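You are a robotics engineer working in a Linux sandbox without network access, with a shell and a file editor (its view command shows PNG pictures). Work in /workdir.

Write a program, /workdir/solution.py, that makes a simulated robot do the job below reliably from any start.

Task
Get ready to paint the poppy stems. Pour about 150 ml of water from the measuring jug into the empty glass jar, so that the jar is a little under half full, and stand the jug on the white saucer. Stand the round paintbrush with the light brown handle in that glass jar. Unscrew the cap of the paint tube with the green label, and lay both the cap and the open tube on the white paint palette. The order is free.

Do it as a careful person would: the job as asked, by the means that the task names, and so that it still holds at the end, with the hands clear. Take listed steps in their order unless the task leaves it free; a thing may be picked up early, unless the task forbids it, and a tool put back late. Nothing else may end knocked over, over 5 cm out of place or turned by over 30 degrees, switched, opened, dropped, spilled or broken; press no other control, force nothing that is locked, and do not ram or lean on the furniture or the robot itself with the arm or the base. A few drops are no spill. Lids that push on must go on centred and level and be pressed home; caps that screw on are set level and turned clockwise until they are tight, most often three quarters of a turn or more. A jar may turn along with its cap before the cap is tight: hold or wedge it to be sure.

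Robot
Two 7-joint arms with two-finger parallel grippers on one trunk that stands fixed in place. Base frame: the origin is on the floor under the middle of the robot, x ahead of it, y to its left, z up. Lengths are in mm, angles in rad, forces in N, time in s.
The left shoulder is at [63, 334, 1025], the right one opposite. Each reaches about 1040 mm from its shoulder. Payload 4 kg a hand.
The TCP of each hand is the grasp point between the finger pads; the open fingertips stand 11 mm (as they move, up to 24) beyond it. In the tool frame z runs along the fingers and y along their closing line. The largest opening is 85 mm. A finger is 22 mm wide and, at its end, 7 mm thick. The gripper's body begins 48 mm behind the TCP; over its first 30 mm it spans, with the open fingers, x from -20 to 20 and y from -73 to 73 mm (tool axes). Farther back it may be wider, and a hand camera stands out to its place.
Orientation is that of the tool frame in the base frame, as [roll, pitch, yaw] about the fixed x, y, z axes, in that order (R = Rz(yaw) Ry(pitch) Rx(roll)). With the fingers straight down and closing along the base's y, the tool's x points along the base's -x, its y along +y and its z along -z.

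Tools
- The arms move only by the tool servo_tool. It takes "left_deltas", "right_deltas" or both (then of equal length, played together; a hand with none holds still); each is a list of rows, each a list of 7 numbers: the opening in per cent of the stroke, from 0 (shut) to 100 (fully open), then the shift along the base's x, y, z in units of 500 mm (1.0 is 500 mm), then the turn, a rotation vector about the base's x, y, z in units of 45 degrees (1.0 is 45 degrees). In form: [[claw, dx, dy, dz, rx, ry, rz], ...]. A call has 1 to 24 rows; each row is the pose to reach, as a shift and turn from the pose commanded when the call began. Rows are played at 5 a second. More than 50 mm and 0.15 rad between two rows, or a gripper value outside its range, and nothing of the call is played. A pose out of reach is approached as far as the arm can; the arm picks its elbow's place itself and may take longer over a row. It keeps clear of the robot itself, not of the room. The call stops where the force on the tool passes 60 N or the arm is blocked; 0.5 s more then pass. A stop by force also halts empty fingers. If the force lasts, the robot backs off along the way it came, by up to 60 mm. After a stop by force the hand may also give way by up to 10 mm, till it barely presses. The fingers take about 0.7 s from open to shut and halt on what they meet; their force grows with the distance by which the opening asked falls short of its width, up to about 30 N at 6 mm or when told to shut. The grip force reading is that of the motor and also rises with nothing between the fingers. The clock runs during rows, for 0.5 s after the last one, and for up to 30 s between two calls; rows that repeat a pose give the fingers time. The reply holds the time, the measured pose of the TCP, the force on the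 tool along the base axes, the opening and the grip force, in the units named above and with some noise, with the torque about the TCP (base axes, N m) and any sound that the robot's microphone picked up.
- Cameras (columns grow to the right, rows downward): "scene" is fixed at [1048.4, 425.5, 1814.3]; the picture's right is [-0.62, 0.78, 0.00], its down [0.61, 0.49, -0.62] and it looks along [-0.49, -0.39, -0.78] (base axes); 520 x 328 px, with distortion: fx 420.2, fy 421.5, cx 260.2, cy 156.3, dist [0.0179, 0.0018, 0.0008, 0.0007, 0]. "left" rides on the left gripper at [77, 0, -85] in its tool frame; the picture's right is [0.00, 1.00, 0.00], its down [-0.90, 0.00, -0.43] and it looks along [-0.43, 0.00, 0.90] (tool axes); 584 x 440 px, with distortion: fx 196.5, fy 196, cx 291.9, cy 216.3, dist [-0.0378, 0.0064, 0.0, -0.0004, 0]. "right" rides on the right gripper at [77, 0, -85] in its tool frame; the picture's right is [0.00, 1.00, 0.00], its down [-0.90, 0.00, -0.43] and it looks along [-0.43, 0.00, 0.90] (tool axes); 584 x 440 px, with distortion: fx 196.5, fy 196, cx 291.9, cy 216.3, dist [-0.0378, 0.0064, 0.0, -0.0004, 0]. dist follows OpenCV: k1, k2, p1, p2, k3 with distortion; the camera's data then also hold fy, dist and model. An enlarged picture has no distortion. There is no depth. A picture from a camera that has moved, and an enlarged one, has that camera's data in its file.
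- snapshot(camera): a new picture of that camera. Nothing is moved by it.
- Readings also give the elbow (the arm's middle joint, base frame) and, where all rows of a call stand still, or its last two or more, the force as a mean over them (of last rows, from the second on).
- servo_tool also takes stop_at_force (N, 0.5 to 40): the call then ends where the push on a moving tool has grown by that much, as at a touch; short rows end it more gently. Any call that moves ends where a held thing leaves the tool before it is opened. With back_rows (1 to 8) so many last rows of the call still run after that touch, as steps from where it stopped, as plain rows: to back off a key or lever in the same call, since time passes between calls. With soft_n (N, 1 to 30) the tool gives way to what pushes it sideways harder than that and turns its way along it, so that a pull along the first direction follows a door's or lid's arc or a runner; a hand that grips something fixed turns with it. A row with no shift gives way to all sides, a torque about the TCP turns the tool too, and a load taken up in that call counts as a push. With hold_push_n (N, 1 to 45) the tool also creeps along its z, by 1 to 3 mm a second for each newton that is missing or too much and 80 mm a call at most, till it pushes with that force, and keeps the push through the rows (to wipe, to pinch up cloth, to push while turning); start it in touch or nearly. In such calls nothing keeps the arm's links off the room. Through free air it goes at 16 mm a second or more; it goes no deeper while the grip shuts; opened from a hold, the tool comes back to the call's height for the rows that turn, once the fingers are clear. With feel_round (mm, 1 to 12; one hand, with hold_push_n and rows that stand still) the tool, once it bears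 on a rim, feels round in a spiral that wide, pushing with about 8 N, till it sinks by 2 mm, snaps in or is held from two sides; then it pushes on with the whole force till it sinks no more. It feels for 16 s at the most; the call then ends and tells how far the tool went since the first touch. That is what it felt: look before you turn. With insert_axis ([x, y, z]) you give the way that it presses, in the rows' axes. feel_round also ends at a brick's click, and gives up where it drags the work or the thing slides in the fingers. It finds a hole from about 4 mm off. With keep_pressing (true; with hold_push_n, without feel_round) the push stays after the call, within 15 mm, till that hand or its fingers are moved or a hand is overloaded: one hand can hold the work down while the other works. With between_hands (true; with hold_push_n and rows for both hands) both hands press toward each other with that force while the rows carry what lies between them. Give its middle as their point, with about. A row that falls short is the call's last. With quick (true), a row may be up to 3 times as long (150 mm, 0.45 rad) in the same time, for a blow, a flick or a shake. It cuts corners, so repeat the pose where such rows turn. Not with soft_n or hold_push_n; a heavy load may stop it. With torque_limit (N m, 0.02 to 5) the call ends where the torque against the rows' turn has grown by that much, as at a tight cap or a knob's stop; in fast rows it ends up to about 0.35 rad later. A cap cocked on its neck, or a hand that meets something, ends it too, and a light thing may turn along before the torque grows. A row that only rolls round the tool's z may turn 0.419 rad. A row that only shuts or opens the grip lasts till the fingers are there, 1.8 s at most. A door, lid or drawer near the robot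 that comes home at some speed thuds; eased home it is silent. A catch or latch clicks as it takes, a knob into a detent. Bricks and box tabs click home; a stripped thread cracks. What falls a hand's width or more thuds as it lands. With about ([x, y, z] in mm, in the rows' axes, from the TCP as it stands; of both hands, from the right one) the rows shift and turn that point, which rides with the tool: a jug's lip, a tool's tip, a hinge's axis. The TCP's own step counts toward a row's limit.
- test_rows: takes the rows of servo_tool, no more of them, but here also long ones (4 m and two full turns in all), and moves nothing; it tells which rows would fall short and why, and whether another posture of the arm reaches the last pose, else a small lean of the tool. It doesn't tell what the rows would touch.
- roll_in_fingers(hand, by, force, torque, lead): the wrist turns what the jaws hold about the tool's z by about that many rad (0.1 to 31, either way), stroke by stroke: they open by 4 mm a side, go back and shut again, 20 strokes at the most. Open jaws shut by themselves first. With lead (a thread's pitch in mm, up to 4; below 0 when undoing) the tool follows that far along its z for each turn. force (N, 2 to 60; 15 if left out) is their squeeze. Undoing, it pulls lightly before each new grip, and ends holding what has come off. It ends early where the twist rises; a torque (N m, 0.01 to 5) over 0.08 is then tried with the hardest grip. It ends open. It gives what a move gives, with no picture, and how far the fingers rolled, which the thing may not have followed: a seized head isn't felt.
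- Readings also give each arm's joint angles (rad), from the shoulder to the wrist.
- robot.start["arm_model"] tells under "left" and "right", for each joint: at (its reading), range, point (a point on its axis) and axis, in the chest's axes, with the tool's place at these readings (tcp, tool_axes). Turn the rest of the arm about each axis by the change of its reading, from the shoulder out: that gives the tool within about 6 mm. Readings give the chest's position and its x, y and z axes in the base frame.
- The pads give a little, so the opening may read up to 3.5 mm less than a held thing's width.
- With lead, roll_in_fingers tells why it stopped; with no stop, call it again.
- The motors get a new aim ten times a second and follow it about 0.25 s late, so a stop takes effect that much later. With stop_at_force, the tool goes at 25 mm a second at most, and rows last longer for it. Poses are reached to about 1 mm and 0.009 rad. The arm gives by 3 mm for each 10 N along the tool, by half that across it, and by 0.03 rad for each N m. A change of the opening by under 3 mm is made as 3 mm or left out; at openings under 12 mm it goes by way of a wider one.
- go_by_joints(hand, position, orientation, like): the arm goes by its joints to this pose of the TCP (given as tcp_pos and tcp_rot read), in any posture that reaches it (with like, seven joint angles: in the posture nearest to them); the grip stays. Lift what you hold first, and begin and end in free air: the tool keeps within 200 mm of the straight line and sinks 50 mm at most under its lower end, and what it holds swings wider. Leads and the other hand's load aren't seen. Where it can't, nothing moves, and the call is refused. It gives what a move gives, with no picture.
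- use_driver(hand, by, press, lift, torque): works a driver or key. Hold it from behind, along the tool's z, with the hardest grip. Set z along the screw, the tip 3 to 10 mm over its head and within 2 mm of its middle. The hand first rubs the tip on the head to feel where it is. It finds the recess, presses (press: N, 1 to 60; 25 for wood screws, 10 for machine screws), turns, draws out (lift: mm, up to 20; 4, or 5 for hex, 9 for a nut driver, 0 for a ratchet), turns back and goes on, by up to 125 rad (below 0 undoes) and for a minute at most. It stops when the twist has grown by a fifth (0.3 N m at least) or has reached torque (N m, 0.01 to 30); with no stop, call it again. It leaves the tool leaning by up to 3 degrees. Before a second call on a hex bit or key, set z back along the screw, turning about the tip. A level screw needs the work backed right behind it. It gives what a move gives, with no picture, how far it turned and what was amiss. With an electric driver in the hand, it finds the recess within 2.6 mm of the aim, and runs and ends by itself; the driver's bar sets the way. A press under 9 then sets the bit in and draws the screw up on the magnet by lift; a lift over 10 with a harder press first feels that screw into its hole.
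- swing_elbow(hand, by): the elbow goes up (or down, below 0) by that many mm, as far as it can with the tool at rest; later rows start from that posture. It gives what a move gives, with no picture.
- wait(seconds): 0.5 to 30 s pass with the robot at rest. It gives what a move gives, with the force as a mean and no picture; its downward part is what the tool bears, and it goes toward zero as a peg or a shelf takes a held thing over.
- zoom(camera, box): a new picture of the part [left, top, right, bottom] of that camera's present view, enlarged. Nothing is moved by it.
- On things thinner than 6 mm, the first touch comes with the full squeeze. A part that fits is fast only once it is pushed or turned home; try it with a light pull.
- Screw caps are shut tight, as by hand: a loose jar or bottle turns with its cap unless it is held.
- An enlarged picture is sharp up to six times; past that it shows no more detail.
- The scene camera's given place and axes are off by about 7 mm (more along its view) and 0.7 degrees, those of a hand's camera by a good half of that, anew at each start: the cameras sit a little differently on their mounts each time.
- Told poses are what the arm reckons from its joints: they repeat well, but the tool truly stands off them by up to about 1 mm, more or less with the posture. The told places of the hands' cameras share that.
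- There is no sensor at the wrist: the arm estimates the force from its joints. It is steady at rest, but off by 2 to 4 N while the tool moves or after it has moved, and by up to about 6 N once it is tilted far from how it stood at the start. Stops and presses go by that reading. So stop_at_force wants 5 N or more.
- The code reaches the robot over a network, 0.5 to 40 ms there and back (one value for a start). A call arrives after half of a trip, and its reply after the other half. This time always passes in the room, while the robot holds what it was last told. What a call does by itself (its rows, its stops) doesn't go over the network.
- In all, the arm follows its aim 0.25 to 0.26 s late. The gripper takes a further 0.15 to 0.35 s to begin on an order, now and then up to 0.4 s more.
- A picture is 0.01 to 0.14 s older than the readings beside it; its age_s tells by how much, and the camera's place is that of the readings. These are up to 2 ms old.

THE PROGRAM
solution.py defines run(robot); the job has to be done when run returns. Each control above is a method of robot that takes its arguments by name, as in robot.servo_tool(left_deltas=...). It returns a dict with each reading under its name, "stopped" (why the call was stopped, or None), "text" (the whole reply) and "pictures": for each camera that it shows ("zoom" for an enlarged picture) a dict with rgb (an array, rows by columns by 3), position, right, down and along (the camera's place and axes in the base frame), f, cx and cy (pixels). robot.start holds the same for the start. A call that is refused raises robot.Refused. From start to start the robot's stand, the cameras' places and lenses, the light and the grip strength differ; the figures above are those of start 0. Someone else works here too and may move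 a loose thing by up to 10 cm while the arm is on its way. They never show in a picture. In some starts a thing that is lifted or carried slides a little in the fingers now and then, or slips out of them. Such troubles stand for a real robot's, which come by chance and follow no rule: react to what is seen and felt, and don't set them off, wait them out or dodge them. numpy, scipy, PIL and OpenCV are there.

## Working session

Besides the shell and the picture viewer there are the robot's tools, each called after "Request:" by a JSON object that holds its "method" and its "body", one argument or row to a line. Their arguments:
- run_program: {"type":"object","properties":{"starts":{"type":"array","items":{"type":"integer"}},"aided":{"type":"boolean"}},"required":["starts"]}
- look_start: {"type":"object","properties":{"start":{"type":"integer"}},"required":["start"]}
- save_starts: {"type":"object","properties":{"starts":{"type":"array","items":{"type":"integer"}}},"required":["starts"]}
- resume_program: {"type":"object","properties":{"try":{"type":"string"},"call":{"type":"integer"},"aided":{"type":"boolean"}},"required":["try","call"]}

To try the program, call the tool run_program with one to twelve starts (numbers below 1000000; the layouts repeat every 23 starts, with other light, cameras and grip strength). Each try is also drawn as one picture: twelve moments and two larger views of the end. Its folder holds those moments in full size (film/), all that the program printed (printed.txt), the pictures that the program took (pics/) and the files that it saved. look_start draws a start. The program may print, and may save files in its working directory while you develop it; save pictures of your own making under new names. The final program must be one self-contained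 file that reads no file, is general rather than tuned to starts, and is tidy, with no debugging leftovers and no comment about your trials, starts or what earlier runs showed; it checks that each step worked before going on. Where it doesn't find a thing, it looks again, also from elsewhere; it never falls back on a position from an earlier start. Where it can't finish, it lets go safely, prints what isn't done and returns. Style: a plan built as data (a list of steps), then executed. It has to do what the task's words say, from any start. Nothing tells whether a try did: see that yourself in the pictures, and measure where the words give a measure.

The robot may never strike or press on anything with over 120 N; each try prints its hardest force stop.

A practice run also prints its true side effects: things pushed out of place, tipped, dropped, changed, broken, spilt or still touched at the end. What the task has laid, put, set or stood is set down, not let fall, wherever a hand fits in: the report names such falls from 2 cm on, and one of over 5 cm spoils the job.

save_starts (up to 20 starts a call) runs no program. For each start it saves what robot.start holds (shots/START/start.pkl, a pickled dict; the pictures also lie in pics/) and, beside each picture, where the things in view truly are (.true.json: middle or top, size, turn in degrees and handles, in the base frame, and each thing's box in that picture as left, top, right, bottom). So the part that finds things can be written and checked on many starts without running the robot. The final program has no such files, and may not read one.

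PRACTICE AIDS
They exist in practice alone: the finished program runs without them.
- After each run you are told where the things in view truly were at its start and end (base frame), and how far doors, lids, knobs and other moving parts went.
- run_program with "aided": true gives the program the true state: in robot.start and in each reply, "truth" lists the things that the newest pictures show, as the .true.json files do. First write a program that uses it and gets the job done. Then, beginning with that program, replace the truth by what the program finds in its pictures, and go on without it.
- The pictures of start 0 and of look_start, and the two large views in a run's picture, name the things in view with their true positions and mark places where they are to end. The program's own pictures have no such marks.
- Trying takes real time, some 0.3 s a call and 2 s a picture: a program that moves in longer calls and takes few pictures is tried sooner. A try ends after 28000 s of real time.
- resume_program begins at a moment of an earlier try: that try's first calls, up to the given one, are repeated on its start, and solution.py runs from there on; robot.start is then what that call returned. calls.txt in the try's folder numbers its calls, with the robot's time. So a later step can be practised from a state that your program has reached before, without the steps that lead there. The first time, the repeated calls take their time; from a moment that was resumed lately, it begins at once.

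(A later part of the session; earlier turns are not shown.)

```bash
cd /workdir && cat src/c_shapes.py src/d_calib.py
```

```text
# ---------------------------------------------------------------- what the things look like

# The colour step (lighter, redder, yellower) from the outside of an edge to its inside.
ANY = (0, 0, 0)
DARK = (-1.0, 0, 0)
WHITE = (0.15, 0, 0)
WATER = (-0.15, -0.08, -0.06)
GREEN = (-0.6, -0.42, 0.42)
BROWN = (-0.33, 0.25, 0.35)


def agreement(across, along, expected):
    """How well the colour steps across and along edges agree with the expected ones: -1 to 1."""
    weights = np.array([1, 2, 2], np.float32)
    across, along, expected = (np.asarray(c, np.float32) * weights for c in (across, along, expected))
    dot = lambda a, b: np.einsum("...k,...k", a, b)
    size, clutter, wanted = (np.sqrt(dot(c, c)) for c in (across, along, expected))
    right = dot(across, expected) / np.maximum(wanted, 1e-6)
    wrong = np.sqrt(abs(size ** 2 - right ** 2))
    coloured = (right - 0.5 * wrong) / (size + 0.25 * wanted + 1e-6)
    plain = (size - clutter) / (size + clutter + 0.04)
    return np.nan_to_num(np.where(wanted > 0, coloured, plain))


def edge(start, end, count, expected=ANY, depth=9):
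    """Samples of an edge that has its inside on the left, seen from above, and is so deep."""
    along = unit(np.subtract(end, start))
    return [(p, unit(np.cross(along, Z)), along, expected, depth) for p in np.linspace(start, end, count)]


def ridge(start, end, count):
    """Samples of a thin bright line."""
    return edge(start, end, count, WHITE, 0) + edge(end, start, count, WHITE, 0)


def circle(radius, z, count, expected=ANY, depth=9, outward=1):
    return [(radius * h + z * Z, h * outward, np.cross(Z, h), expected, depth)
            for h in heading(np.linspace(0, 360, count, endpoint=False))]


def moved(samples, by):
    axes = by[:3, :3]
    return [(carry(by, point), axes @ outward, axes @ along, *rest) for point, outward, along, *rest in samples]


def mirrored(samples):
    return samples + moved(samples, np.diag([1, -1, 1, 1]))


class Shape:
    """A thing's edges, in a frame that has z up from its support and x along its length."""

    def __init__(self, samples, marks=(), step=2, turn_step=360, least=0.4, lift=0, distance=310):
        self.points, self.outward, self.along, self.expected, self.depth = map(np.array, zip(*samples, *marks))
        self.marks = slice(-len(marks), None)   # the edges that tell it from things like it
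        self.step, self.turn_step = step, turn_step
        self.least = least                      # the score from which it counts as seen
        self.lift = lift                        # how high above the table it may lie
        self.distance = distance                # from how high above the table it is seen best

    def agreements(self, view, poses, reach=0.0):
        distance = np.linalg.norm(carry(poses[0], self.points[0]) - place(view.camera))
        reach = max(reach, 1.8 * distance / view.focal)
        inside = self.points - self.outward * np.minimum(self.depth, reach)[:, None]
        outside = self.points + self.outward * reach
        sideways = self.along * reach
        a, b, c, d = (view.sample(carry(poses, points))
                      for points in (inside, outside, self.points + sideways, self.points - sideways))
        return agreement(a - b, c - d, self.expected)

    def score(self, view, at):
        """How surely the view shows the shape at this pose; what is out of view counts as 0."""
        agreements = self.agreements(view, at[None])[0]
        return float(min(agreements.mean(), agreements[self.marks].mean()))

    def spread(self, shift, lift=0):
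        """Room for a fit of the shape lying level: this far sideways, and a turn to match."""
        return shift, shift, lift, 0, 0, self.turn_step % 360 * shift / 4


JAR_HEIGHT, JAR_MOUTH, JAR_RADIUS = 105, 32, 38
JUG_HEIGHT, JUG_RADIUS, JUG_SPOUT = 145, 59.7, 71
SAUCER_FLOOR, PALETTE_FLOOR = 9, 10
TUBE_AXIS, TUBE_CAP = 8, 37.5
BRUSH_AXIS, BRUSH_HALF = 3.5, 82


def jug_inside(height):
    return 47.6 + 0.0615 * height


def jug_rim():
    radius = lambda a: JUG_RADIUS + np.interp(a, [0, 6, 12, 20, 30, 42], [11.3, 10.5, 8.3, 5, 2, 0])
    at = lambda a: radius(a) * heading(a) + JUG_HEIGHT * Z
    return mirrored([edge(at(a), at(a + 0.5), 1)[0] for a in np.r_[np.linspace(4, 40, 9), np.linspace(52, 160, 10)]])


def jug_shape(level):
    handle = mirrored(edge((-63, 10.4, 140), (-90, 10.4, 138), 10))
    return Shape(jug_rim() + handle + circle(jug_inside(level), level, 24, WATER),
                 step=2.5, turn_step=10, least=0.3, lift=10, distance=380)


def jug_from_handle(level):
    """The jug as the hand over its handle sees it: only the far side of the water shows."""
    shore = moved(circle(jug_inside(level), level, 72, WATER)[:34], turn(-40 * Z))
    return Shape(jug_rim() + shore, least=0.35)


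def jar_from(camera):
    """The jar's rim as a dark line, seen at a slant from this point."""
    return Shape([(point, side * unit(np.cross(along, point - camera)), along, DARK, 0)
                  for point, _, along, *_ in circle(33.5, JAR_HEIGHT - 1.5, 32) for side in (-4.5, 4.5)], least=0.6)


def brush_from(side):
    """The round brush as it is seen from this side."""
    outline = (edge((36, 3.3, 0), (-27, 3.1, 0), 10, BROWN, 3) + edge((-32, 2.9, 0), (-64, 2.1, 0), 4, ANY, 2)
               + edge((78.4, 0.9, 0), (69.4, 3.1, 0), 4, DARK, 1.5) + edge((64.6, 1.5, 2.5), (64.6, 0.4, 2.5), 2, DARK))
    marks = (edge((-69, 2, 0), (-80, 1.6, 0), 3, BROWN, 1.7) + edge((-28.3, 1, 2.8), (-28.3, 0.3, 2.8), 2, BROWN)
             + edge((-66.1, 0.2, 2), (-66.1, 0.6, 2), 2, BROWN))
    roll = pose(BRUSH_AXIS * Z) @ turn((azimuth(side[1:]) - 90) * X)
    return Shape(moved(mirrored(outline), roll), moved(mirrored(marks), roll), turn_step=3, lift=18)


JUG_RIM = Shape(jug_rim())
JAR = Shape(circle(35, JAR_HEIGHT, 24, DARK, 1.5) + circle(32, JAR_HEIGHT, 24, DARK, 1.5, -1), distance=360)
SAUCER = Shape(circle(74.5, 20, 60, WHITE) + circle(30.5, 9, 16), step=2.5)
TUBE_BODY = edge((27, 8.6, 8), (-36, 12.2, 5), 8) + edge((-38, 9, 5), (-38, 3, 5), 2)
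TUBE_BAND = mirrored(edge((-16, 1, 10), (-16, 9, 8), 4, GREEN, 1.5) + edge((-19, 9, 8), (-19, 1, 10), 4, GREEN, 1.5))
TUBE = Shape(mirrored(TUBE_BODY + edge((41, 6.2, 9), (34, 6.2, 9), 3) + edge((43, 1.5, 10), (43, 4, 10), 2)),
             TUBE_BAND, turn_step=10, lift=18)
OPEN_TUBE = Shape(mirrored(TUBE_BODY + edge((37.5, 3.4, 9), (33, 3.4, 9), 2, depth=3)),
                  TUBE_BAND, turn_step=10, lift=18)
BRUSH = brush_from(Z)
TUBE_END = Shape(moved(circle(6.1, 43, 32), frame(9 * Z, X, Y)))
CAP = Shape(circle(6.1, 10, 32), step=1, least=0.55, lift=12, distance=250)
PALETTE = Shape(
    mirrored(edge((105, 162, 21), (-100, 162, 21), 8) + edge((-116, 145, 21), (-116, 10, 21), 6)
             + ridge((109, 10, 21), (109, 150, 21), 4) + ridge((100, 119, 21), (-68, 119, 21), 5)
             + ridge((-73, 112, 21), (-73, 12, 21), 4) + ridge((100, 0, 21), (-100, 0, 21), 4)
             + sum((ridge((-105, y, 21), (-82, y, 21), 2) for y in (34, 68, 102)), [])),
    step=3, turn_step=2, least=0.25, distance=410)


def search(view, shape, table, keep=4):
    """Rough poses at which the view may show the shape standing on the table."""
    ray = view.rays(np.array(view.image.shape[1::-1])[None] / 2)[0]
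    height = view.camera[2, 3] - table
    centre = place(view.camera) + ray * height / max(-ray[2], 0.5)
    margin = int(np.linalg.norm(shape.points[:, :2], axis=1).max() / shape.step) + 2
    half = min(420, 0.65 * height * view.image.shape[1] / view.focal)
    points = grid(np.r_[centre[:2], table + shape.lift / 2], half + margin * shape.step, shape.step)
    layers, responses = {}, {}

    def response(z, expected, depth, direction):
        key = z, expected, depth, direction
        if z not in layers:
            layers[z] = view.sample(points + z * Z)
        if key not in responses:
            shifts = heading(direction + np.array([0, 180, 90, 270])) * [[0.8 if depth else 0], [1], [1], [1]]
            a, b, c, d = (cv2.warpAffine(layers[z], np.c_[np.eye(2), shift[:2]], points.shape[:2])
                          for shift in shifts)
            responses[key] = agreement(a - b, c - d, expected)
        return responses[key]

    size = len(points) - 2 * margin
    best, best_angle = np.full((size, size), -np.inf, np.float32), np.zeros((size, size))
    for angle in range(0, 360, shape.turn_step):
        total = np.zeros_like(best)
        for point, outward, expected, depth in zip(carry(turn(angle * Z), shape.points),
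                                                   shape.outward, shape.expected, shape.depth):
            x, y = margin + np.round(point[:2] / shape.step).astype(int)
            direction = round((azimuth(outward) + angle) / 30) % 12 * 30
            total += response(round(point[2] / 7) * 7, tuple(expected), depth > 0, direction)[y:y + size, x:x + size]
        best_angle[total > best] = angle
        best = np.maximum(best, total)
    found = []
    for _ in range(keep):
        y, x = np.unravel_index(best.argmax(), best.shape)
        found.append(pose(points[y + margin, x + margin]) @ turn(best_angle[y, x] * Z))
        cv2.circle(best, (int(x), int(y)), int(20 / shape.step), -1e9, -1)
    return found


def maximise(objective, spread, rounds=16, tries=300):
    """Cross-entropy search about zero; the objective is told how coarsely to look, in mm."""
    random = np.random.default_rng(0)
    mean, cover = np.zeros(len(spread)), np.diag(np.square(spread, dtype=float))
    for k in range(rounds):
        changes = random.multivariate_normal(mean, cover, tries, method="eigh")
        elite = changes[np.argsort(-objective(changes, 3 * 0.75 ** k))[:tries // 10]]
        mean, cover = elite.mean(0), 0.4 * cover + 0.6 * np.cov(elite.T)
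    return mean


def fit(sightings, guess, spread, about=None, **effort):
    """The pose near the guess at which each (view, shape) agrees best; the spread is in the frame "about"."""
    about = guess if about is None else about
    changed = lambda changes: about @ nudge(changes) @ (inverse(about) @ guess)

    def objective(changes, reach):
        poses = changed(changes)
        return sum(shape.agreements(view, poses, reach).mean(1) for view, shape in sightings)
    return changed(maximise(objective, spread, **effort))


def seen(shape, view, guess, share=1.0):
    """The pose near the guess at which the view shows the shape, or None."""
    found = fit([(view, shape)], guess, shape.spread(4, shape.lift / 4))
    return found if shape.score(view, found) >= shape.least * share else None


def locate(views, shape, table):
    """Candidates for where the shape stands, the likeliest first."""
    scored = []
    for view in views:
        for guess in search(view, shape, table):
            guess = fit([(view, shape)], guess, shape.spread(3), rounds=7, tries=100)
            if shape.score(view, guess) > shape.least / 2:
                guess = fit([(other, shape) for other in views], guess, shape.spread(3, shape.lift / 3), tries=120)
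                scores = sorted(shape.score(other, guess) for other in views)
                scored.append((np.mean(scores[-3:]), guess))
    return sorted(scored, key=lambda pair: -pair[0])


# ---------------------------------------------------------------- water

JAR_INSIDE, JAR_FLOOR = 35, 3


def jar_volume(level):
    return max(0.0, np.pi * JAR_INSIDE ** 2 * (level - JAR_FLOOR) / 1000)


def jug_volume(level):
    heights = np.linspace(2.5, level, 50)
    return float(np.mean(np.pi * jug_inside(heights) ** 2) * (level - 2.5) / 1000)


def retained(tilt):
    """How much water the jug holds at this tilt."""
    heights = np.linspace(2.5, JUG_HEIGHT, 200)
    radii = jug_inside(heights)
    shore = np.clip((63 - (JUG_HEIGHT - heights) / np.tan(np.radians(tilt))) / radii, -1, 1)
    areas = radii ** 2 * (np.arccos(shore) - shore * np.sqrt(1 - shore ** 2))
    return float(areas.mean() * (JUG_HEIGHT - 2.5) / 1000)


def tilt_to_retain(volume):
    return brentq(lambda tilt: retained(tilt) - np.clip(volume, 10, 1000), 10, 89)


def level_in_jug(volume):
    return brentq(lambda level: jug_volume(level) - max(volume, 0), 0, JUG_HEIGHT)


def jug_level(view, jug):
    """The water's level in the jug, seen from above; the jug widens toward its rim."""
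    disc = Shape(circle(50, 0, 72, WATER))
    tried = jug @ pose([(x, y, z) for z in np.arange(-5, 120, 1.5) for x in (-2, 0, 2) for y in (-2, 0, 2)])
    found = fit([(view, disc)], tried[disc.agreements(view, tried, 0.8).mean(1).argmax()], disc.spread(0.5, 1.5))
    if disc.score(view, found) < disc.least:
        raise Failed("no water is seen in the jug")
    camera, seeming = view.camera[2, 3] - jug[2, 3], found[2, 3] - jug[2, 3]
    return brentq(lambda h: jug_inside(h) / (camera - h) - 50 / (camera - seeming), -50, 160)


def jar_level(view, jar):
    """The water's level in the jar, seen at a slant, or None. Only the near shore is not bent by the glass."""
    facing = azimuth(place(view.camera) - place(jar))
    shore = Shape(moved(circle(JAR_INSIDE, 0, 120, WATER)[:33], turn((facing - 48) * Z)))
    levels = np.arange(JAR_FLOOR, 90, 0.5)
    scores = shore.agreements(view, pose(place(jar) + levels[:, None] * Z), 1.2).mean(1)
    scores = np.convolve(scores, np.ones(5) / 5, "same")
    return levels[scores.argmax()] if scores.max() > 0.22 else None


# ---------------------------------------------------------------- camera calibration

def match_texture(views, centre, step=0.9, patch=13, reach=26):
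    """The pixels (marks x views x 2, NaN where unseen) of marks on and near the table top."""
    points = grid(centre, 270, step)
    edge = patch + reach
    maps, valid = [], []
    for view in views:
        grey = view.sample(points)[..., 0]
        seen = np.isfinite(grey)
        grey = np.where(seen, grey, np.nanmedian(grey))
        maps.append(cv2.GaussianBlur(grey, (0, 0), 0.8) - cv2.GaussianBlur(grey, (0, 0), 6))
        valid.append(cv2.erode(seen.astype(np.uint8), np.ones((31, 31))))
    shared = np.pad((np.sum(valid, 0) >= 3)[edge:-edge, edge:-edge], edge)
    marks = []
    for first, own in enumerate(maps):
        corners = cv2.goodFeaturesToTrack(own.clip(-0.15, 0.15), 120, 0.01, 16,
                                          mask=valid[first] * shared, blockSize=11)
        for x, y in [] if corners is None else corners[:, 0].astype(int):
            template = own[y - patch:y + patch + 1, x - patch:x + patch + 1]
            mark = np.full((len(views), 2), np.nan)
            for k, other in enumerate(maps):
                window = other[y - edge:y + edge + 1, x - edge:x + edge + 1]
                shift = peak(cv2.matchTemplate(window, template, cv2.TM_CCOEFF_NORMED))
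                if shift is not None and valid[k][y + int(shift[1]), x + int(shift[0])]:
                    mark[k] = views[k].project(points[y, x] + np.r_[shift * step, 0])
            if np.isfinite(mark[:, 0]).sum() >= 3:
                marks.append(mark)
    return np.array(marks).reshape(-1, len(views), 2)


def peak(match):
    """How far a clear, sharp peak lies from the middle of a correlation map, or None."""
    j, i = np.unravel_index(match.argmax(), match.shape)
    if match[j, i] < 0.8 or min(i, j) == 0 or max(i, j) == len(match) - 1:
        return None
    c = match[j - 1:j + 2, i - 1:i + 2]
    slope = np.array([c[1, 2] - c[1, 0], c[2, 1] - c[0, 1]]) / 2
    twist = (c[0, 0] + c[2, 2] - c[0, 2] - c[2, 0]) / 4
    bend = np.array([[c[1, 0] + c[1, 2] - 2 * c[1, 1], twist],
                     [twist, c[0, 1] + c[2, 1] - 2 * c[1, 1]]])
    if np.linalg.eigvalsh(bend)[1] > -0.01:
        return None
    return np.array([i, j]) - len(match) // 2 - np.linalg.solve(bend, slope)


def triangulate(views, marks):
    """Where the marks are, and by how much their rays miss them."""
    seen = np.isfinite(marks[..., 0])
    rays = np.stack([v.rays(np.nan_to_num(marks[:, k])) for k, v in enumerate(views)], 1)
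    origins = np.array([place(v.camera) for v in views])
    across = (np.eye(3) - rays[..., None] * rays[..., None, :]) * seen[..., None, None]
    points = np.linalg.solve(across.sum(1), np.einsum("nkij,kj->ni", across, origins)[..., None])[..., 0]
    misses = np.einsum("nkij,nkj->nki", across, points[:, None] - origins)
    return points, misses.reshape(len(marks), -1)


def calibrate(views, centre):
    """How the camera that took these views truly sits on its hand, and the table's height."""
    marks = match_texture(views, centre)
    if len(marks) < 30:
        raise Failed("too little of the table is in view")

    def misses(error):
        for view in views:
            view.correct(error)
        return triangulate(views, marks)[1]

    error = np.zeros(6)
    for scale in (4, 2, 1, 0.5, 0.4, 0.4):
        weights = 1 / np.hypot(1, np.linalg.norm(misses(error), axis=1, keepdims=True) / scale) ** 2
        error = least_squares(lambda e: np.r_[(misses(e) * weights).ravel(), e * np.repeat([0.02, 0.1], 3)],
                              error, max_nfev=3).x
    good = np.linalg.norm(misses(error), axis=1) < 1.2
    if good.sum() < 20:
        raise Failed("the views of the table don't agree")
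    heights = np.sort(triangulate(views, marks)[0][good, 2])
    crowd = (abs(heights[:, None] - heights) < 1.5).sum(1)
    lowest = heights[crowd >= crowd.max() / 3][0]
    return error, float(np.median(heights[abs(heights - lowest - 1) < 2.5]))
```

```bash
cd /workdir && cat src/e_robot.py src/f_studio.py
```

```text
# ---------------------------------------------------------------- the robot

STROKE = 85          # the largest opening
FINGERTIPS = 23      # beyond the TCP, with the fingers nearly shut
ROW_TIME = 0.2


class Arm:
    """The kinematics of one arm."""

    def __init__(self, start, side):
        model = start["arm_model"][side]
        chest = pose(start["chest position"], np.transpose(start["chest axes"]))
        self.zero, self.limits = np.array(model["at"]), np.array(model["range"])
        self.points = carry(chest, model["point"])
        self.axes = np.array([unit(chest[:3, :3] @ axis) for axis in model["axis"]])
        self.tool = chest @ frame(model["tcp"], model["tool_axes"][2], np.array(model["tool_axes"][0]))
        self.shoulder = self.points[1]

    def forward(self, joints):
        """The tool's pose, and a point and the direction of each joint's axis."""
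        total, points, axes = np.eye(4), [], []
        for point, axis, angle in zip(self.points, self.axes, joints - self.zero):
            points.append(carry(total, point))
            axes.append(total[:3, :3] @ axis)
            spin = cv2.Rodrigues(axis * angle)[0]
            total = total @ pose(point - spin @ point, spin)
        return total @ self.tool, np.array(points), np.array(axes)

    def solve(self, target, like):
        joints = like
        for _ in range(40):
            tool, points, axes = self.forward(joints)
            shift, spin = difference(tool, target)
            error = np.r_[shift / 300, np.radians(spin)]
            jacobian = np.vstack([np.cross(axes, place(tool) - points).T / 300, axes.T])
            back = jacobian.T @ inverse(jacobian @ jacobian.T + 1e-4 * np.eye(6))
            change = back @ error + 0.3 * (np.eye(7) - back @ jacobian) @ (like - joints)
            joints = np.clip(joints + change / max(1, abs(change).max() / 0.4), *self.limits.T)
        return joints if np.linalg.norm(error) < 0.005 else None

    def postures(self, target, now):
        """Joint angles that reach the target, the most comfortable first, with their costs."""
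        wrist = place(target) - 310 * target[:3, 2] - self.shoulder
        found = []
        for roll, spin in ((0, 0), (0, 2.4), (1.3, 0), (1.3, 2.4), (1.3, -2.4),
                           (0, -2.4), (-1.3, 0), (-1.3, -2.4), (-1.3, 2.4)):
            joints = self.solve(target, np.array([-np.radians(azimuth(wrist)), 0.6, 0, 1.2, roll, 1.3, spin]))
            if joints is not None:
                room = np.minimum(joints - self.limits[:, 0], self.limits[:, 1] - joints)
                elbow_out = abs(self.forward(joints)[1][3, 1]) - abs(self.shoulder[1])
                cost = (8 * np.sum(np.maximum(0, 0.5 - room) ** 2) + 0.05 * np.sum((joints - now) ** 2)
                        + 0.5 * joints[2] ** 2 + 0.1 * joints[4] ** 2 + 0.1 * max(0, elbow_out - 95))
                found.append((cost, joints))
        return sorted(found, key=lambda pair: pair[0])


class Link:
    """The robot and its newest readings."""

    def __init__(self, robot):
        self.robot, self.readings = robot, robot.start

    def call(self, name, **arguments):
        try:
            reply = getattr(self.robot, name)(**arguments)
        except self.robot.Refused as refusal:
            raise Failed(f"{name} was refused: {refusal}") from refusal
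        if "left_tcp_pos" in reply:
            self.readings = reply
        return reply


class Hand:
    """One arm with its gripper and its camera."""

    def __init__(self, link, side):
        self.link, self.side = link, side
        self.arm = Arm(link.robot.start, side)
        self.mount_error = np.zeros(6)
        self.lens = View(link.robot.start["pictures"][side], self.pose, self.mount_error)
        self.opening = STROKE
        self.load = None      # the thing that it holds
        self.hold = None      # the pose of that in the tool's frame
        self.width = None     # and the gap that it left between the fingers

    def reading(self, name):
        return self.link.readings[f"{self.side}_{name}"]

    @property
    def pose(self):
        return pose(self.reading("tcp_pos"), Rotation.from_euler("xyz", self.reading("tcp_rot")).as_matrix())

    @property
    def camera(self):
        return self.pose @ self.lens.mount

    @property
    def gap(self):
        return self.reading("finger_gap")

    @property
    def squeeze(self):
        return self.reading("finger_force")

    def postures(self, target):
        return self.arm.postures(target, np.array(self.reading("joint angles")))

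    def servo(self, poses, touch=None, dips=0):
        """Play one row for each pose, its opening lessened by its dip. Tells whether it ended in a touch."""
        aims = list(zip(poses, np.broadcast_to(self.opening - np.array(dips), len(poses))))
        options = {"stop_at_force": touch} if touch else {}
        origin = self.pose
        while aims:
            part, aims = aims[:24], aims[24:]
            changes = ((opening, *difference(origin, target)) for target, opening in part)
            rows = [np.r_[100 * opening / STROKE, shift / 500, spin / 45].tolist() for opening, shift, spin in changes]
            stopped = self.link.call("servo_tool", **{f"{self.side}_deltas": rows}, **options)["stopped"]
            if stopped and touch and "as much as was asked" in stopped:
                return True
            if stopped:
                raise Failed(stopped.split(";")[0])
            origin = part[-1][0]
        return False

    def move(self, target, speed=150, spin_speed=30, touch=None):
        """Go straight to the target. Tells whether the move ended in a touch."""
        origin = self.pose
        shift, spin = difference(origin, target)
        rows = int(max(np.linalg.norm(shift) / speed, np.linalg.norm(spin) / spin_speed) / ROW_TIME) + 1
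        shares = np.r_[np.arange(1, rows + 1) / rows, 1]
        return self.servo([pose(place(origin) + s * shift) @ turn(s * spin) @ pose(axes=origin[:3, :3])
                           for s in shares], touch)

    def shift(self, by, **options):
        return self.move(pose(by) @ self.pose, **options)

    def swing(self, target):
        """Go to the target by the joints; both ends have to lie in free air."""
        trouble = Failed(f"the {self.side} arm can't reach {place(target).round()}")
        angles = Rotation.from_matrix(target[:3, :3]).as_euler("xyz")
        for _, joints in self.postures(target)[:3]:
            try:
                reply = self.link.call("go_by_joints", hand=self.side, position=place(target).tolist(),
                                       orientation=angles.tolist(), like=joints.tolist())
            except Failed as refusal:
                trouble = refusal
                continue
            if reply["stopped"]:
                raise Failed(reply["stopped"].split(";")[0])
            return
        raise trouble

    def grip(self, opening):
        self.opening = float(np.clip(opening, 0, STROKE))
        self.servo([self.pose] * 4)

    def pinch(self, width, lightest, firmest):
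        """Close on a soft thing with a light squeeze.

        An opening that stays under the thing's width is followed up with more force, so the
        fingers dip under it only for a moment, while the hand comes down its last millimetres.
        """
        grasp, dip = self.pose, 1.5
        for _ in range(10):
            self.opening = width + 6
            self.servo([pose(4 * Z) @ grasp] * 3)
            self.opening = width
            self.servo([pose(rise * Z) @ grasp for rise in (3, 2, 1, 0)], dips=(dip, dip, 0, 0))
            self.opening = self.gap
            if lightest <= self.squeeze <= firmest:
                return
            dip = np.clip(dip + (0.4 if self.squeeze < lightest else -0.4), 1, 3)
        raise Failed(f"no light grip came about: {self.squeeze} N at {self.gap} mm")

    def take(self, thing, hold):
        self.load, self.hold, self.width = thing, hold, self.gap

    def holds(self):
        return self.load is not None and self.gap > self.width / 2 and self.squeeze > 0.9

    def check_load(self):
        if not self.holds():
            raise Failed(f"the {self.load.name} did not stay in the fingers")

    @property
    def held(self):
        return self.pose @ self.hold

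    def follow(self, *sightings):
        """See how the load sits between the pads, where it may have slid or turned."""
        self.check_load()
        found = fit(sightings, self.held, (3.5, 1.2, 3.5, 1.5, 3.5, 1.5), self.pose @ pose(12 * Z))
        if any(shape.score(view, found) < shape.least / 2 for view, shape in sightings):
            raise Failed(f"the {self.load.name} is not seen in the fingers")
        self.hold = inverse(self.pose) @ found

    def release(self, opening):
        self.load.at, self.load = self.held, None
        self.grip(opening)

    def look(self, point=None, span=None):
        """A picture of what lies clear of the fingers, or of a span about a point."""
        size = np.array(self.lens.image.shape[1::-1])
        if point is None:
            corner, extent = size * [0.2, 0], size * [0.6, 0.57]
        else:
            local = carry(inverse(self.camera), point)
            depth = max(local[2], 30)
            extent = size * np.clip(span * self.lens.focal / depth / size[0], 1 / 6, 1)
            corner = np.clip(self.lens.centre + self.lens.focal * local[:2] / depth - extent / 2, 0, size - extent)
        box = np.floor(np.r_[corner, corner + extent]).tolist()
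        return View(self.link.call("zoom", camera=self.side, box=box)["pictures"]["zoom"], self.pose, self.mount_error)

    def picture(self, shape, at):
        """A picture of the place where the shape is thought to be."""
        middle = shape.points[:, 2].max() / 2 * Z
        return self.look(carry(at, middle), 3 * np.linalg.norm(shape.points - middle, axis=1).max() + 50)

    def facing(self, point, distance, camera_side, lean=0, toward=0):
        """The tool's pose that puts the camera at this distance from the point, along the fingers."""
        tool = hand_down((0, 0, 0), camera_side, lean, toward)
        return pose(point - carry(tool, place(self.lens.mount) + distance * Z)) @ tool


# ---------------------------------------------------------------- finding and carrying

DESK_HEIGHT = 750     # only to aim the first pictures; the table's height is then measured
HEADROOM = 215        # the height over the table at which a hand clears everything
# The survey of each hand: (ahead, sideways) of its shoulder, camera side, lean, lean toward.
SURVEYS = {
    "right": [(640, 0, 0, 0, 0), (560, 80, 90, 25, -90), (460, 60, 165, 0, 0),
              (560, 130, -90, 20, -20), (580, 270, 0, 0, 0)],
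    "left": [(560, 0, 0, 0, 0), (500, -80, -90, 25, 90), (410, -60, 165, 0, 0), (500, -130, 90, 25, 0)],
}


@dataclass(eq=False)
class Thing:
    name: str
    shape: Shape                  # what it looks like now
    at: np.ndarray = None         # where it was last seen or let go


class Studio:
    """The two hands, the things of the task, and how much water is where."""

    def __init__(self, robot):
        self.link = Link(robot)
        self.left, self.right = Hand(self.link, "left"), Hand(self.link, "right")
        self.table, self.surveys = DESK_HEIGHT, 0
        self.jug, self.jar = Thing("measuring jug", jug_shape(46)), Thing("glass jar", JAR)
        self.saucer, self.palette = Thing("saucer", SAUCER), Thing("palette", PALETTE)
        self.tube, self.cap = Thing("paint tube", TUBE), Thing("cap", CAP)
        self.brush = Thing("paintbrush", BRUSH)
        self.in_jug, self.in_jar = None, 0.0

    def travel(self, hand, target, hanging=0):
        """Rise, swing over everything and come down to the target."""
        raised = lambda p: pose(max(0, self.table + HEADROOM + hanging - p[2, 3]) * Z) @ p
        shift, spin = difference(hand.pose, target)
        if np.linalg.norm(shift) < 1.5 and np.linalg.norm(spin) < 1:
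            return
        if hand.pose[2, 3] < raised(hand.pose)[2, 3] - 5:
            hand.move(raised(hand.pose))
        hand.swing(raised(target))
        if target[2, 3] < hand.pose[2, 3] - 2:
            hand.move(target, speed=120)

    def rest(self, hand):
        """Take the hand out of the other's way; one that holds the jug is never swung."""
        outward = np.sign(hand.arm.shoulder[1])
        if hand.load is not self.jug:
            self.travel(hand, hand_down(hand.arm.shoulder + (380, 30 + 70 * outward, 75), 60 + 60 * outward))

    def survey(self, hand):
        """Views of this hand's half of the table from several sides, and the middle of that."""
        self.rest(self.left if hand is self.right else self.right)
        offset = 20 * (self.surveys > 1) * heading(135 * self.surveys)
        self.surveys += 1
        views, aims = [], []
        for ahead, sideways, *attitude in SURVEYS[hand.side]:
            aims.append(np.r_[hand.arm.shoulder[:2] + (ahead, sideways), self.table] + offset)
            self.travel(hand, hand.facing(aims[-1], 425, *attitude))
            views.append(hand.look())
        return views, np.mean(aims, 0)

    def above(self, hand, point, distance=300):
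        """Bring the camera over the point, leaning only as far as the arm's reach demands."""
        outward = azimuth(point - hand.arm.shoulder)
        for lean in (0, 15, 30, 45):
            target = hand.facing(point, distance, outward, lean, outward)
            if any(cost < 2 for cost, _ in hand.postures(target)):
                break
        self.travel(hand, target)

    def guesses(self, thing, hand):
        """Where to look for a thing: where it was, then round there, then all over the table."""
        def likely(views):
            found = locate(views, thing.shape, self.table)
            return [guess for score, guess in found[:2] if score > thing.shape.least / 2]

        if thing.at is not None:
            yield thing.at
            self.above(hand, place(thing.at), 420)
            yield from likely([hand.look(place(thing.at), 520)])
        yield from likely(self.survey(hand)[0])

    def find(self, thing, hand):
        """Look at the thing from close above, note where it is and return that view."""
        for guess in self.guesses(thing, hand):
            self.above(hand, place(guess), thing.shape.distance)
            view = hand.picture(thing.shape, guess)
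            found = seen(thing.shape, view, guess)
            if found is not None:
                thing.at = found
                return view
        raise Failed(f"the {thing.name} was not found")

    def still_there(self, thing, hand, looks=None, share=0.7, within=5):
        """Whether the hand, from where it is, sees the thing where it was."""
        found = seen(looks or thing.shape, hand.picture(thing.shape, thing.at), thing.at, share)
        return found is not None and apart(place(found), place(thing.at)) < within

    def feel_down(self, hand, thing, grasp):
        """Lower the open fingers round a flat thing, and ease off if they touch its support."""
        target = thing.at @ grasp
        if hand.move(pose(7 * Z) @ target, speed=25, touch=7):
            raise Failed(f"a finger came down on something beside the {thing.name}")
        if hand.move(pose(-10 * Z) @ target, speed=10, touch=6):
            hand.shift(1.2 * Z)
            thing.at = hand.pose @ inverse(grasp)
        else:
            hand.move(target)

    def reach_for(self, thing, hand, grasp, opening, standoff, looks=None):
        """Bring the open fingers over the thing, make sure that it is still there, and return the grasp."""
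        hand.grip(opening)
        target = thing.at @ grasp
        self.travel(hand, pose(standoff * Z) @ target)
        if not self.still_there(thing, hand, looks):
            raise Failed(f"the {thing.name} is no longer where it was")
        hand.move(pose(35 * Z) @ target, speed=80)
        return target

    def lift(self, hand, thing, height):
        """Take the gripped thing up, and make sure that it came along."""
        hand.take(thing, inverse(hand.pose) @ thing.at)
        hand.shift(height * Z, speed=45)
        hand.check_load()

    def recover(self):
        """After a failed step: note what has left the fingers, and open those that are down and hold nothing."""
        for hand in (self.left, self.right):
            thing = hand.load
            if thing is not None and not hand.holds():
                below = np.r_[place(hand.held)[:2], self.table + thing.shape.lift / 2]
                thing.at, hand.load = pose(below) @ turn(yaw(hand.held) * Z), None
            if hand.load is None and hand.pose[2, 3] < self.table + HEADROOM:
                hand.grip(max(hand.opening, hand.gap + 16 * (hand.squeeze > 0.9)))

    def set_down(self, hand, target, opening, leeway=10):
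        """Lower the load till it or the fingertips bear on the support, let go and rise."""
        hand.move(pose((leeway + 4) * Z) @ target, speed=60)
        hand.check_load()
        if not hand.move(pose(-leeway * Z) @ target, speed=12, touch=7):
            raise Failed(f"no support was felt under the {hand.load.name}")
        hand.shift(0.7 * Z)
        hand.release(opening)
        hand.shift(75 * Z, speed=80)
```

```bash
cd /workdir && cat src/g_water.py src/h_tube.py src/i_brush.py src/j_plan.py
```

```text
# ---------------------------------------------------------------- the steps: looking round

def look_round(studio):
    views = {}
    for hand in (studio.left, studio.right):
        views[hand], middle = studio.survey(hand)
        hand.mount_error, table = calibrate(views[hand], middle)
    studio.table = table
    for thing in (studio.jug, studio.jar, studio.saucer, studio.tube, studio.brush, studio.palette):
        hand = studio.left if thing is studio.palette else studio.right
        for score, guess in locate(views[hand], thing.shape, table)[:1]:
            if score > thing.shape.least / 2:
                thing.at = guess


def find_saucer(studio):
    studio.find(studio.saucer, studio.right)


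# ---------------------------------------------------------------- the steps: water

WANTED = 150
POUR_TOWARD = 100
CARRY_HEIGHT = 36
# One finger goes inside the jug's wall, the other outside its handle.
JUG_GRASP, JUG_GAP = hand_down((-77.5, 0, 123), -90), 49


def take_jug(studio):
    hand, jug = studio.right, studio.jug
    if hand.load is jug:
        return
    put_back(studio, hand)
    studio.rest(studio.left)
    studio.find(studio.jar, hand)
    view = studio.find(jug, hand)
    if studio.in_jug is None:
        studio.in_jug = jug_volume(jug_level(view, jug.at))
    level = level_in_jug(studio.in_jug)
    jug.shape = jug_shape(level)
    jug.at = fit([(view, jug.shape)], jug.at, jug.shape.spread(1.5))
    grasp = studio.reach_for(jug, hand, JUG_GRASP, 66, 100, jug_from_handle(level))
    if hand.move(grasp, speed=25, touch=10):
        raise Failed("a finger met the jug's rim")
    hand.grip(0)
    if abs(hand.gap - JUG_GAP) > 3:
        raise Failed(f"the fingers closed to {hand.gap} mm, not on the jug's wall and handle")
    studio.lift(hand, jug, CARRY_HEIGHT)
    follow_jug(hand)


def follow_jug(hand):
    hand.follow((hand.look(carry(hand.held, JUG_HEIGHT * Z), 330), JUG_RIM))


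def carry_jug(studio, goal):
    """Move the upright jug to the goal pose; it goes over the jar only if it can't pass it."""
    hand = studio.right
    start = hand.held
    shift, spin = difference(start, goal)
    shares = np.linspace(0, 1, int(max(np.linalg.norm(shift) / 14, np.linalg.norm(spin) / 4)) + 3)
    way = [pose(place(start) + s * shift) @ turn(s * spin) @ pose(axes=start[:3, :3])
           for s in shares ** 2 * (3 - 2 * shares)]
    room = min(apart(carry(jug, point), place(studio.jar.at)) - radius
               for jug in way for point, radius in ((0 * X, 54), (-90 * X, 15)))
    rise = (JAR_HEIGHT + 15 - CARRY_HEIGHT) * Z * (room < JAR_RADIUS + 5)
    if rise.any():
        hand.shift(rise, speed=60)
    hand.servo([pose(rise) @ jug @ inverse(hand.hold) for jug in way])
    hand.move(goal @ inverse(hand.hold), speed=60)
    hand.check_load()


def pouring(studio, tilt):
    """The jug's pose at this tilt: its lip comes over the jar's mouth and sinks as it tilts."""
    ahead = np.interp(tilt, [0, 30, 48], [-52, -30, -8])
    over = np.interp(tilt, [0, 30, 48, 60], [JUG_HEIGHT + CARRY_HEIGHT - JAR_HEIGHT, 47, 26, 18])
    return (pose(place(studio.jar.at)) @ turn(POUR_TOWARD * Z) @ pose((ahead, 0, JAR_HEIGHT + over))
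            @ turn(tilt * Y) @ pose((-JUG_SPOUT, 0, -JUG_HEIGHT)))


def tilt_jug(studio, end, speed):
    hand = studio.right
    start = np.degrees(np.arccos(min(1, hand.held[2, 2])))
    tilts = np.linspace(start, end, int(abs(end - start) / speed / ROW_TIME) + 2)[1:]
    hand.servo([pouring(studio, tilt) @ inverse(hand.hold) for tilt in tilts])


def watch_jar(studio):
    """Put the left camera where it sees the water in the jar; tell whether the jar is still there."""
    hand, jar = studio.left, studio.jar
    studio.travel(hand, hand.facing(place(jar.at) + 50 * Z, 260, POUR_TOWARD - 135, 52, POUR_TOWARD - 135))
    return sees_jar(studio, hand)


def sees_jar(studio, hand):
    return studio.still_there(studio.jar, hand, jar_from(carry(inverse(studio.jar.at), place(hand.camera))), within=7)


def bring_jug_to_jar(studio):
    if not watch_jar(studio):
        studio.find(studio.jar, studio.left)
    carry_jug(studio, pouring(studio, 0))
    if not watch_jar(studio):
        raise Failed("the jar is not seen in front of the jug")


def pour(studio):
    """Pour in small portions, and read the level in the jar after each."""
    jar, total = studio.jar, studio.in_jug + studio.in_jar
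    kept = studio.in_jug + 40         # what the jug should hold after a portion; its fill is known only roughly
    try:
        tilt_jug(studio, tilt_to_retain(kept + 110), 10)
        for _ in range(10):
            view = studio.left.picture(JAR, jar.at)
            level = jar_level(view, jar.at)
            if level is None and total - kept > 90:
                raise Failed("no water is seen to arrive in the jar")
            studio.in_jar = jar_volume(level or 0)
            studio.in_jug = total - studio.in_jar
            if studio.in_jar > WANTED - 7:
                return
            if not watch_jar(studio):
                raise Failed("the jar is no longer under the jug's lip")
            follow_jug(studio.right)
            kept -= min(0.85 * (WANTED - studio.in_jar) + 2, 50)
            tilt = tilt_to_retain(kept)
            tilt_jug(studio, tilt, 3)
            studio.link.call("wait", seconds=2.5)
            tilt_jug(studio, tilt - 4, 4)
            studio.link.call("wait", seconds=1.5)
        raise Failed(f"the jar holds only {studio.in_jar:.0f} ml")
    finally:
        tilt_jug(studio, 0, 10)
        studio.jug.shape = jug_shape(level_in_jug(studio.in_jug))


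def stand_jug(studio):
    hand, saucer = studio.right, studio.saucer
    studio.rest(studio.left)
    follow_jug(hand)
    for _ in range(3):
        standing = pose(place(saucer.at)) @ turn(-45 * Z)
        carry_jug(studio, pose(CARRY_HEIGHT * Z) @ standing)
        if studio.still_there(saucer, hand, share=0.5):
            studio.set_down(hand, pose(SAUCER_FLOOR * Z) @ standing @ inverse(hand.hold), 66)
            return
        for _, guess in locate([hand.look(place(standing), 600)], SAUCER, studio.table)[:1]:
            saucer.at = guess
    raise Failed("the saucer is not seen under the jug")


def check_jug(studio):
    studio.find(studio.jug, studio.right)
    if apart(place(studio.jug.at), place(studio.saucer.at)) > 15:
        raise Failed("the jug does not stand in the middle of the saucer")


# ---------------------------------------------------------------- the steps: tube and cap

TUBE_LEAN, TUBE_WIDTH = 20, 20
TUBE_GRASP = hand_down((15, 0, TUBE_AXIS), 0, TUBE_LEAN, 0) @ pose(-19 * Z)
GENTLE = 3.2, 6.2     # the squeeze, in N, that holds the tube and presses no paint out
CAP_DEPTH = 18.5      # from the TCP to the middle of the held cap


def take_tube(studio):
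    hand, tube = studio.right, studio.tube
    if hand.load is tube:
        return
    put_back(studio, hand)
    studio.rest(studio.left)
    studio.find(tube, hand)
    studio.reach_for(tube, hand, TUBE_GRASP, 32, 70)
    studio.feel_down(hand, tube, TUBE_GRASP)
    hand.pinch(TUBE_WIDTH, *GENTLE)
    studio.lift(hand, tube, 40)


def unscrew_cap(studio):
    left, right = studio.left, studio.right
    at_cap = lambda back: frame(carry(right.held, (TUBE_CAP + CAP_DEPTH + back, 0, 9)), -right.held[:3, 0], Z)
    studio.travel(right, hand_down((520, 0, studio.table + 190), 90, 35 + TUBE_LEAN, 90))
    right.check_load()
    left.grip(30)
    studio.travel(left, at_cap(130))
    left.move(at_cap(30))
    right.follow((right.look(carry(right.held, (5, 0, 9)), 130), TUBE),
                 (left.look(carry(right.held, (TUBE_CAP, 0, 9)), 70), TUBE_END))
    left.move(at_cap(20), speed=50)
    if left.move(at_cap(0), speed=20, touch=7):
        raise Failed("a finger met the tube on the way to the cap")
    for _ in range(3):
        studio.link.call("roll_in_fingers", hand="left", by=-14, force=12, lead=-1.5)
        if left.gap < 14:
            break
    else:
        raise Failed("the cap does not come off")
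    left.opening, studio.tube.shape, studio.cap.at = 0, OPEN_TUBE, studio.tube.at
    left.take(studio.cap, frame((CAP_DEPTH + 5) * Z, -Z, X))
    left.shift(30 * right.held[:3, 0], speed=40)
    left.move(at_cap(140))


def mixing_spot(studio, across, area=0):
    """A point on one of the palette's two mixing areas; 0 is the one farther from the robot."""
    spots = [carry(studio.palette.at, (across, y, PALETTE_FLOOR)) for y in (58, -58)]
    return sorted(spots, key=lambda spot: -spot[0])[area]


def take_cap(studio):
    hand = studio.left
    if hand.load is studio.cap:
        return
    studio.find(studio.palette, hand)
    studio.survey(hand)
    raise Failed("no cap")


def lay_on_palette(studio, hand, target, opening):
    studio.travel(hand, pose(110 * Z) @ target)
    if not studio.still_there(studio.palette, hand, share=0.6, within=12):
        raise Failed("the palette is no longer where it was")
    studio.set_down(hand, target, opening)


def lay_cap(studio):
    studio.find(studio.palette, studio.left)
    lay_on_palette(studio, studio.left, hand_down(mixing_spot(studio, -35) + (CAP_DEPTH + 5) * Z, 0), 26)


def check_on_palette(studio, thing):
    studio.find(studio.palette, studio.left)
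    studio.find(thing, studio.left)
    across, along, _ = carry(inverse(studio.palette.at), place(thing.at))
    if abs(across) > 100 or abs(along) > 140:
        raise Failed(f"the {thing.name} does not lie on the palette")


def check_cap(studio):
    check_on_palette(studio, studio.cap)


def lay_tube(studio):
    hand = studio.right
    if apart(place(hand.pose), place(studio.palette.at)) < 250:
        studio.rest(hand)
    studio.find(studio.palette, studio.left)
    studio.rest(studio.left)
    spot = mixing_spot(studio, 58)
    outward = azimuth(spot - hand.arm.shoulder)
    target = hand_down(spot + 10 * heading(outward) + 8.5 * Z, outward, 30, outward) @ pose(-19 * Z)
    lay_on_palette(studio, hand, target, 32)


def check_tube(studio):
    studio.rest(studio.right)
    check_on_palette(studio, studio.tube)


# ---------------------------------------------------------------- the steps: brush

BRUSH_GRASP = hand_down((-58, 0, FINGERTIPS), 180)
BRUSH_LEAN, BRUSH_TOWARD = 27, 60


def take_brush(studio):
    hand, brush = studio.right, studio.brush
    if hand.load is brush:
        return
    put_back(studio, hand)
    studio.rest(studio.left)
    studio.find(brush, hand)
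    studio.reach_for(brush, hand, BRUSH_GRASP, 24, 70)
    studio.feel_down(hand, brush, BRUSH_GRASP)
    hand.grip(0)
    if not 2 < hand.gap < 8:
        raise Failed(f"the fingers closed to {hand.gap} mm, not on the brush's handle")
    studio.lift(hand, brush, 40)


def leaning(studio, toward, lean, tip):
    """The brush's pose over or in the jar; the tip is given by how far back and how high it is."""
    return (pose(place(studio.jar.at)) @ turn(np.multiply.outer(toward + 180, Z)) @ pose((tip[0], 0, tip[1]))
            @ turn((90 - lean) * Y) @ pose((-BRUSH_HALF, 0, -BRUSH_AXIS)))


def stand_brush(studio):
    hand, eye = studio.right, studio.left
    holding = lambda *tip: leaning(studio, BRUSH_TOWARD, BRUSH_LEAN, tip) @ inverse(hand.hold)
    studio.rest(eye)
    studio.find(studio.jar, hand)
    studio.travel(hand, holding(0, JAR_HEIGHT + 25), hanging=60)
    studio.travel(eye, eye.facing(place(studio.jar.at) + 150 * Z, 330, BRUSH_TOWARD - 95, 70, BRUSH_TOWARD - 95))
    hand.follow((eye.look(place(hand.held), 260), brush_from(carry(inverse(hand.held), place(eye.camera)))))
    hand.move(holding(0, JAR_HEIGHT + 10), speed=50)
    if not sees_jar(studio, eye):
        raise Failed("the jar is not seen under the brush")
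    hand.move(holding(8, 75), speed=50)
    hand.move(holding(22, 20), speed=50)
    hand.move(holding(28, 5), speed=15, touch=6)
    hand.release(26)
    hand.shift(-70 * hand.pose[:3, 2], speed=70)


def check_brush(studio):
    hand = studio.right
    studio.rest(studio.left)
    studio.find(studio.jar, hand)
    view = hand.look(place(studio.jar.at) + JAR_HEIGHT * Z, 200)
    tried = leaning(studio, np.arange(0, 360, 2), 32, (31, 5))
    found = fit([(view, BRUSH)], tried[BRUSH.agreements(view, tried, 2.5).mean(1).argmax()], (2, 3, 2, 0, 2, 3))
    log("  brush", BRUSH.score(view, found), place(found))
    if BRUSH.score(view, found) < 0.3:
        raise Failed("the brush is not seen in the jar")


# ---------------------------------------------------------------- the steps: letting go

def put_back(studio, hand):
    """Set what the hand still holds down where it was taken from."""
    thing = hand.load
    if thing is None:
        return
    target = thing.at @ inverse(hand.hold)
    if thing is studio.jug:
        carry_jug(studio, pose(CARRY_HEIGHT * Z) @ thing.at)
    else:
        studio.travel(hand, pose(40 * Z) @ target)
    hand.move(pose(-3 * Z) @ target, speed=15, touch=7)
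    hand.release(hand.gap + 16)
    hand.shift(75 * Z, speed=80)


def clear_hands(studio):
    for hand in (studio.right, studio.left):
        put_back(studio, hand)
        studio.rest(hand)


# ---------------------------------------------------------------- the plan

ATTEMPTS = 4


@dataclass(frozen=True)
class Job:
    """Steps toward one goal. If one fails they begin again; what is still held isn't taken anew."""
    goal: str
    steps: tuple
    check: tuple = ()     # looks that show the goal to hold; they are repeated at the end
    needs: tuple = ()     # the goals that have to be reached first


LOOKED, OPENED = "the table is looked over", "the green tube is open"
PLAN = [
    Job(LOOKED, (look_round,)),
    Job("the saucer is found", (find_saucer,), needs=(LOOKED,)),
    Job("150 ml of water are in the jar", (take_jug, bring_jug_to_jar, pour), needs=(LOOKED,)),
    Job("the jug stands on the saucer", (take_jug, stand_jug), (check_jug,), (LOOKED, "the saucer is found")),
    Job(OPENED, (take_tube, unscrew_cap), needs=(LOOKED,)),
    Job("the cap is on the palette", (take_cap, lay_cap), (check_cap,), (OPENED,)),
    Job("the open tube is on the palette", (take_tube, lay_tube), (check_tube,), (OPENED,)),
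    Job("the brush stands in the jar", (take_brush, stand_brush), (check_brush,), (LOOKED,)),
]
CLOSING = Job("the hands are clear", (clear_hands,))


def attempt(steps, studio):
    """Run the steps, and tell whether all of them worked."""
    try:
        for step in steps:
            step(studio)
        return True
    except Failed as trouble:
        print(f"{step.__name__}: {trouble}")
    try:
        studio.recover()
    except Failed as trouble:
        print(f"recover: {trouble}")
    return False


def carry_out(job, studio):
    return any(attempt(job.steps + job.check, studio) for _ in range(ATTEMPTS))


def run(robot):
    studio, missed = Studio(robot), []
    for job in PLAN:
        if set(job.needs) & set(missed) or not carry_out(job, studio):
            missed.append(job.goal)
    for job in PLAN[:-1]:
        if job.goal not in missed and not attempt(job.check, studio) and not carry_out(job, studio):
            missed.append(job.goal)
    if not carry_out(CLOSING, studio):
        missed.append(CLOSING.goal)
    print("Not done: " + "; ".join(missed) if missed else "All done.")
```

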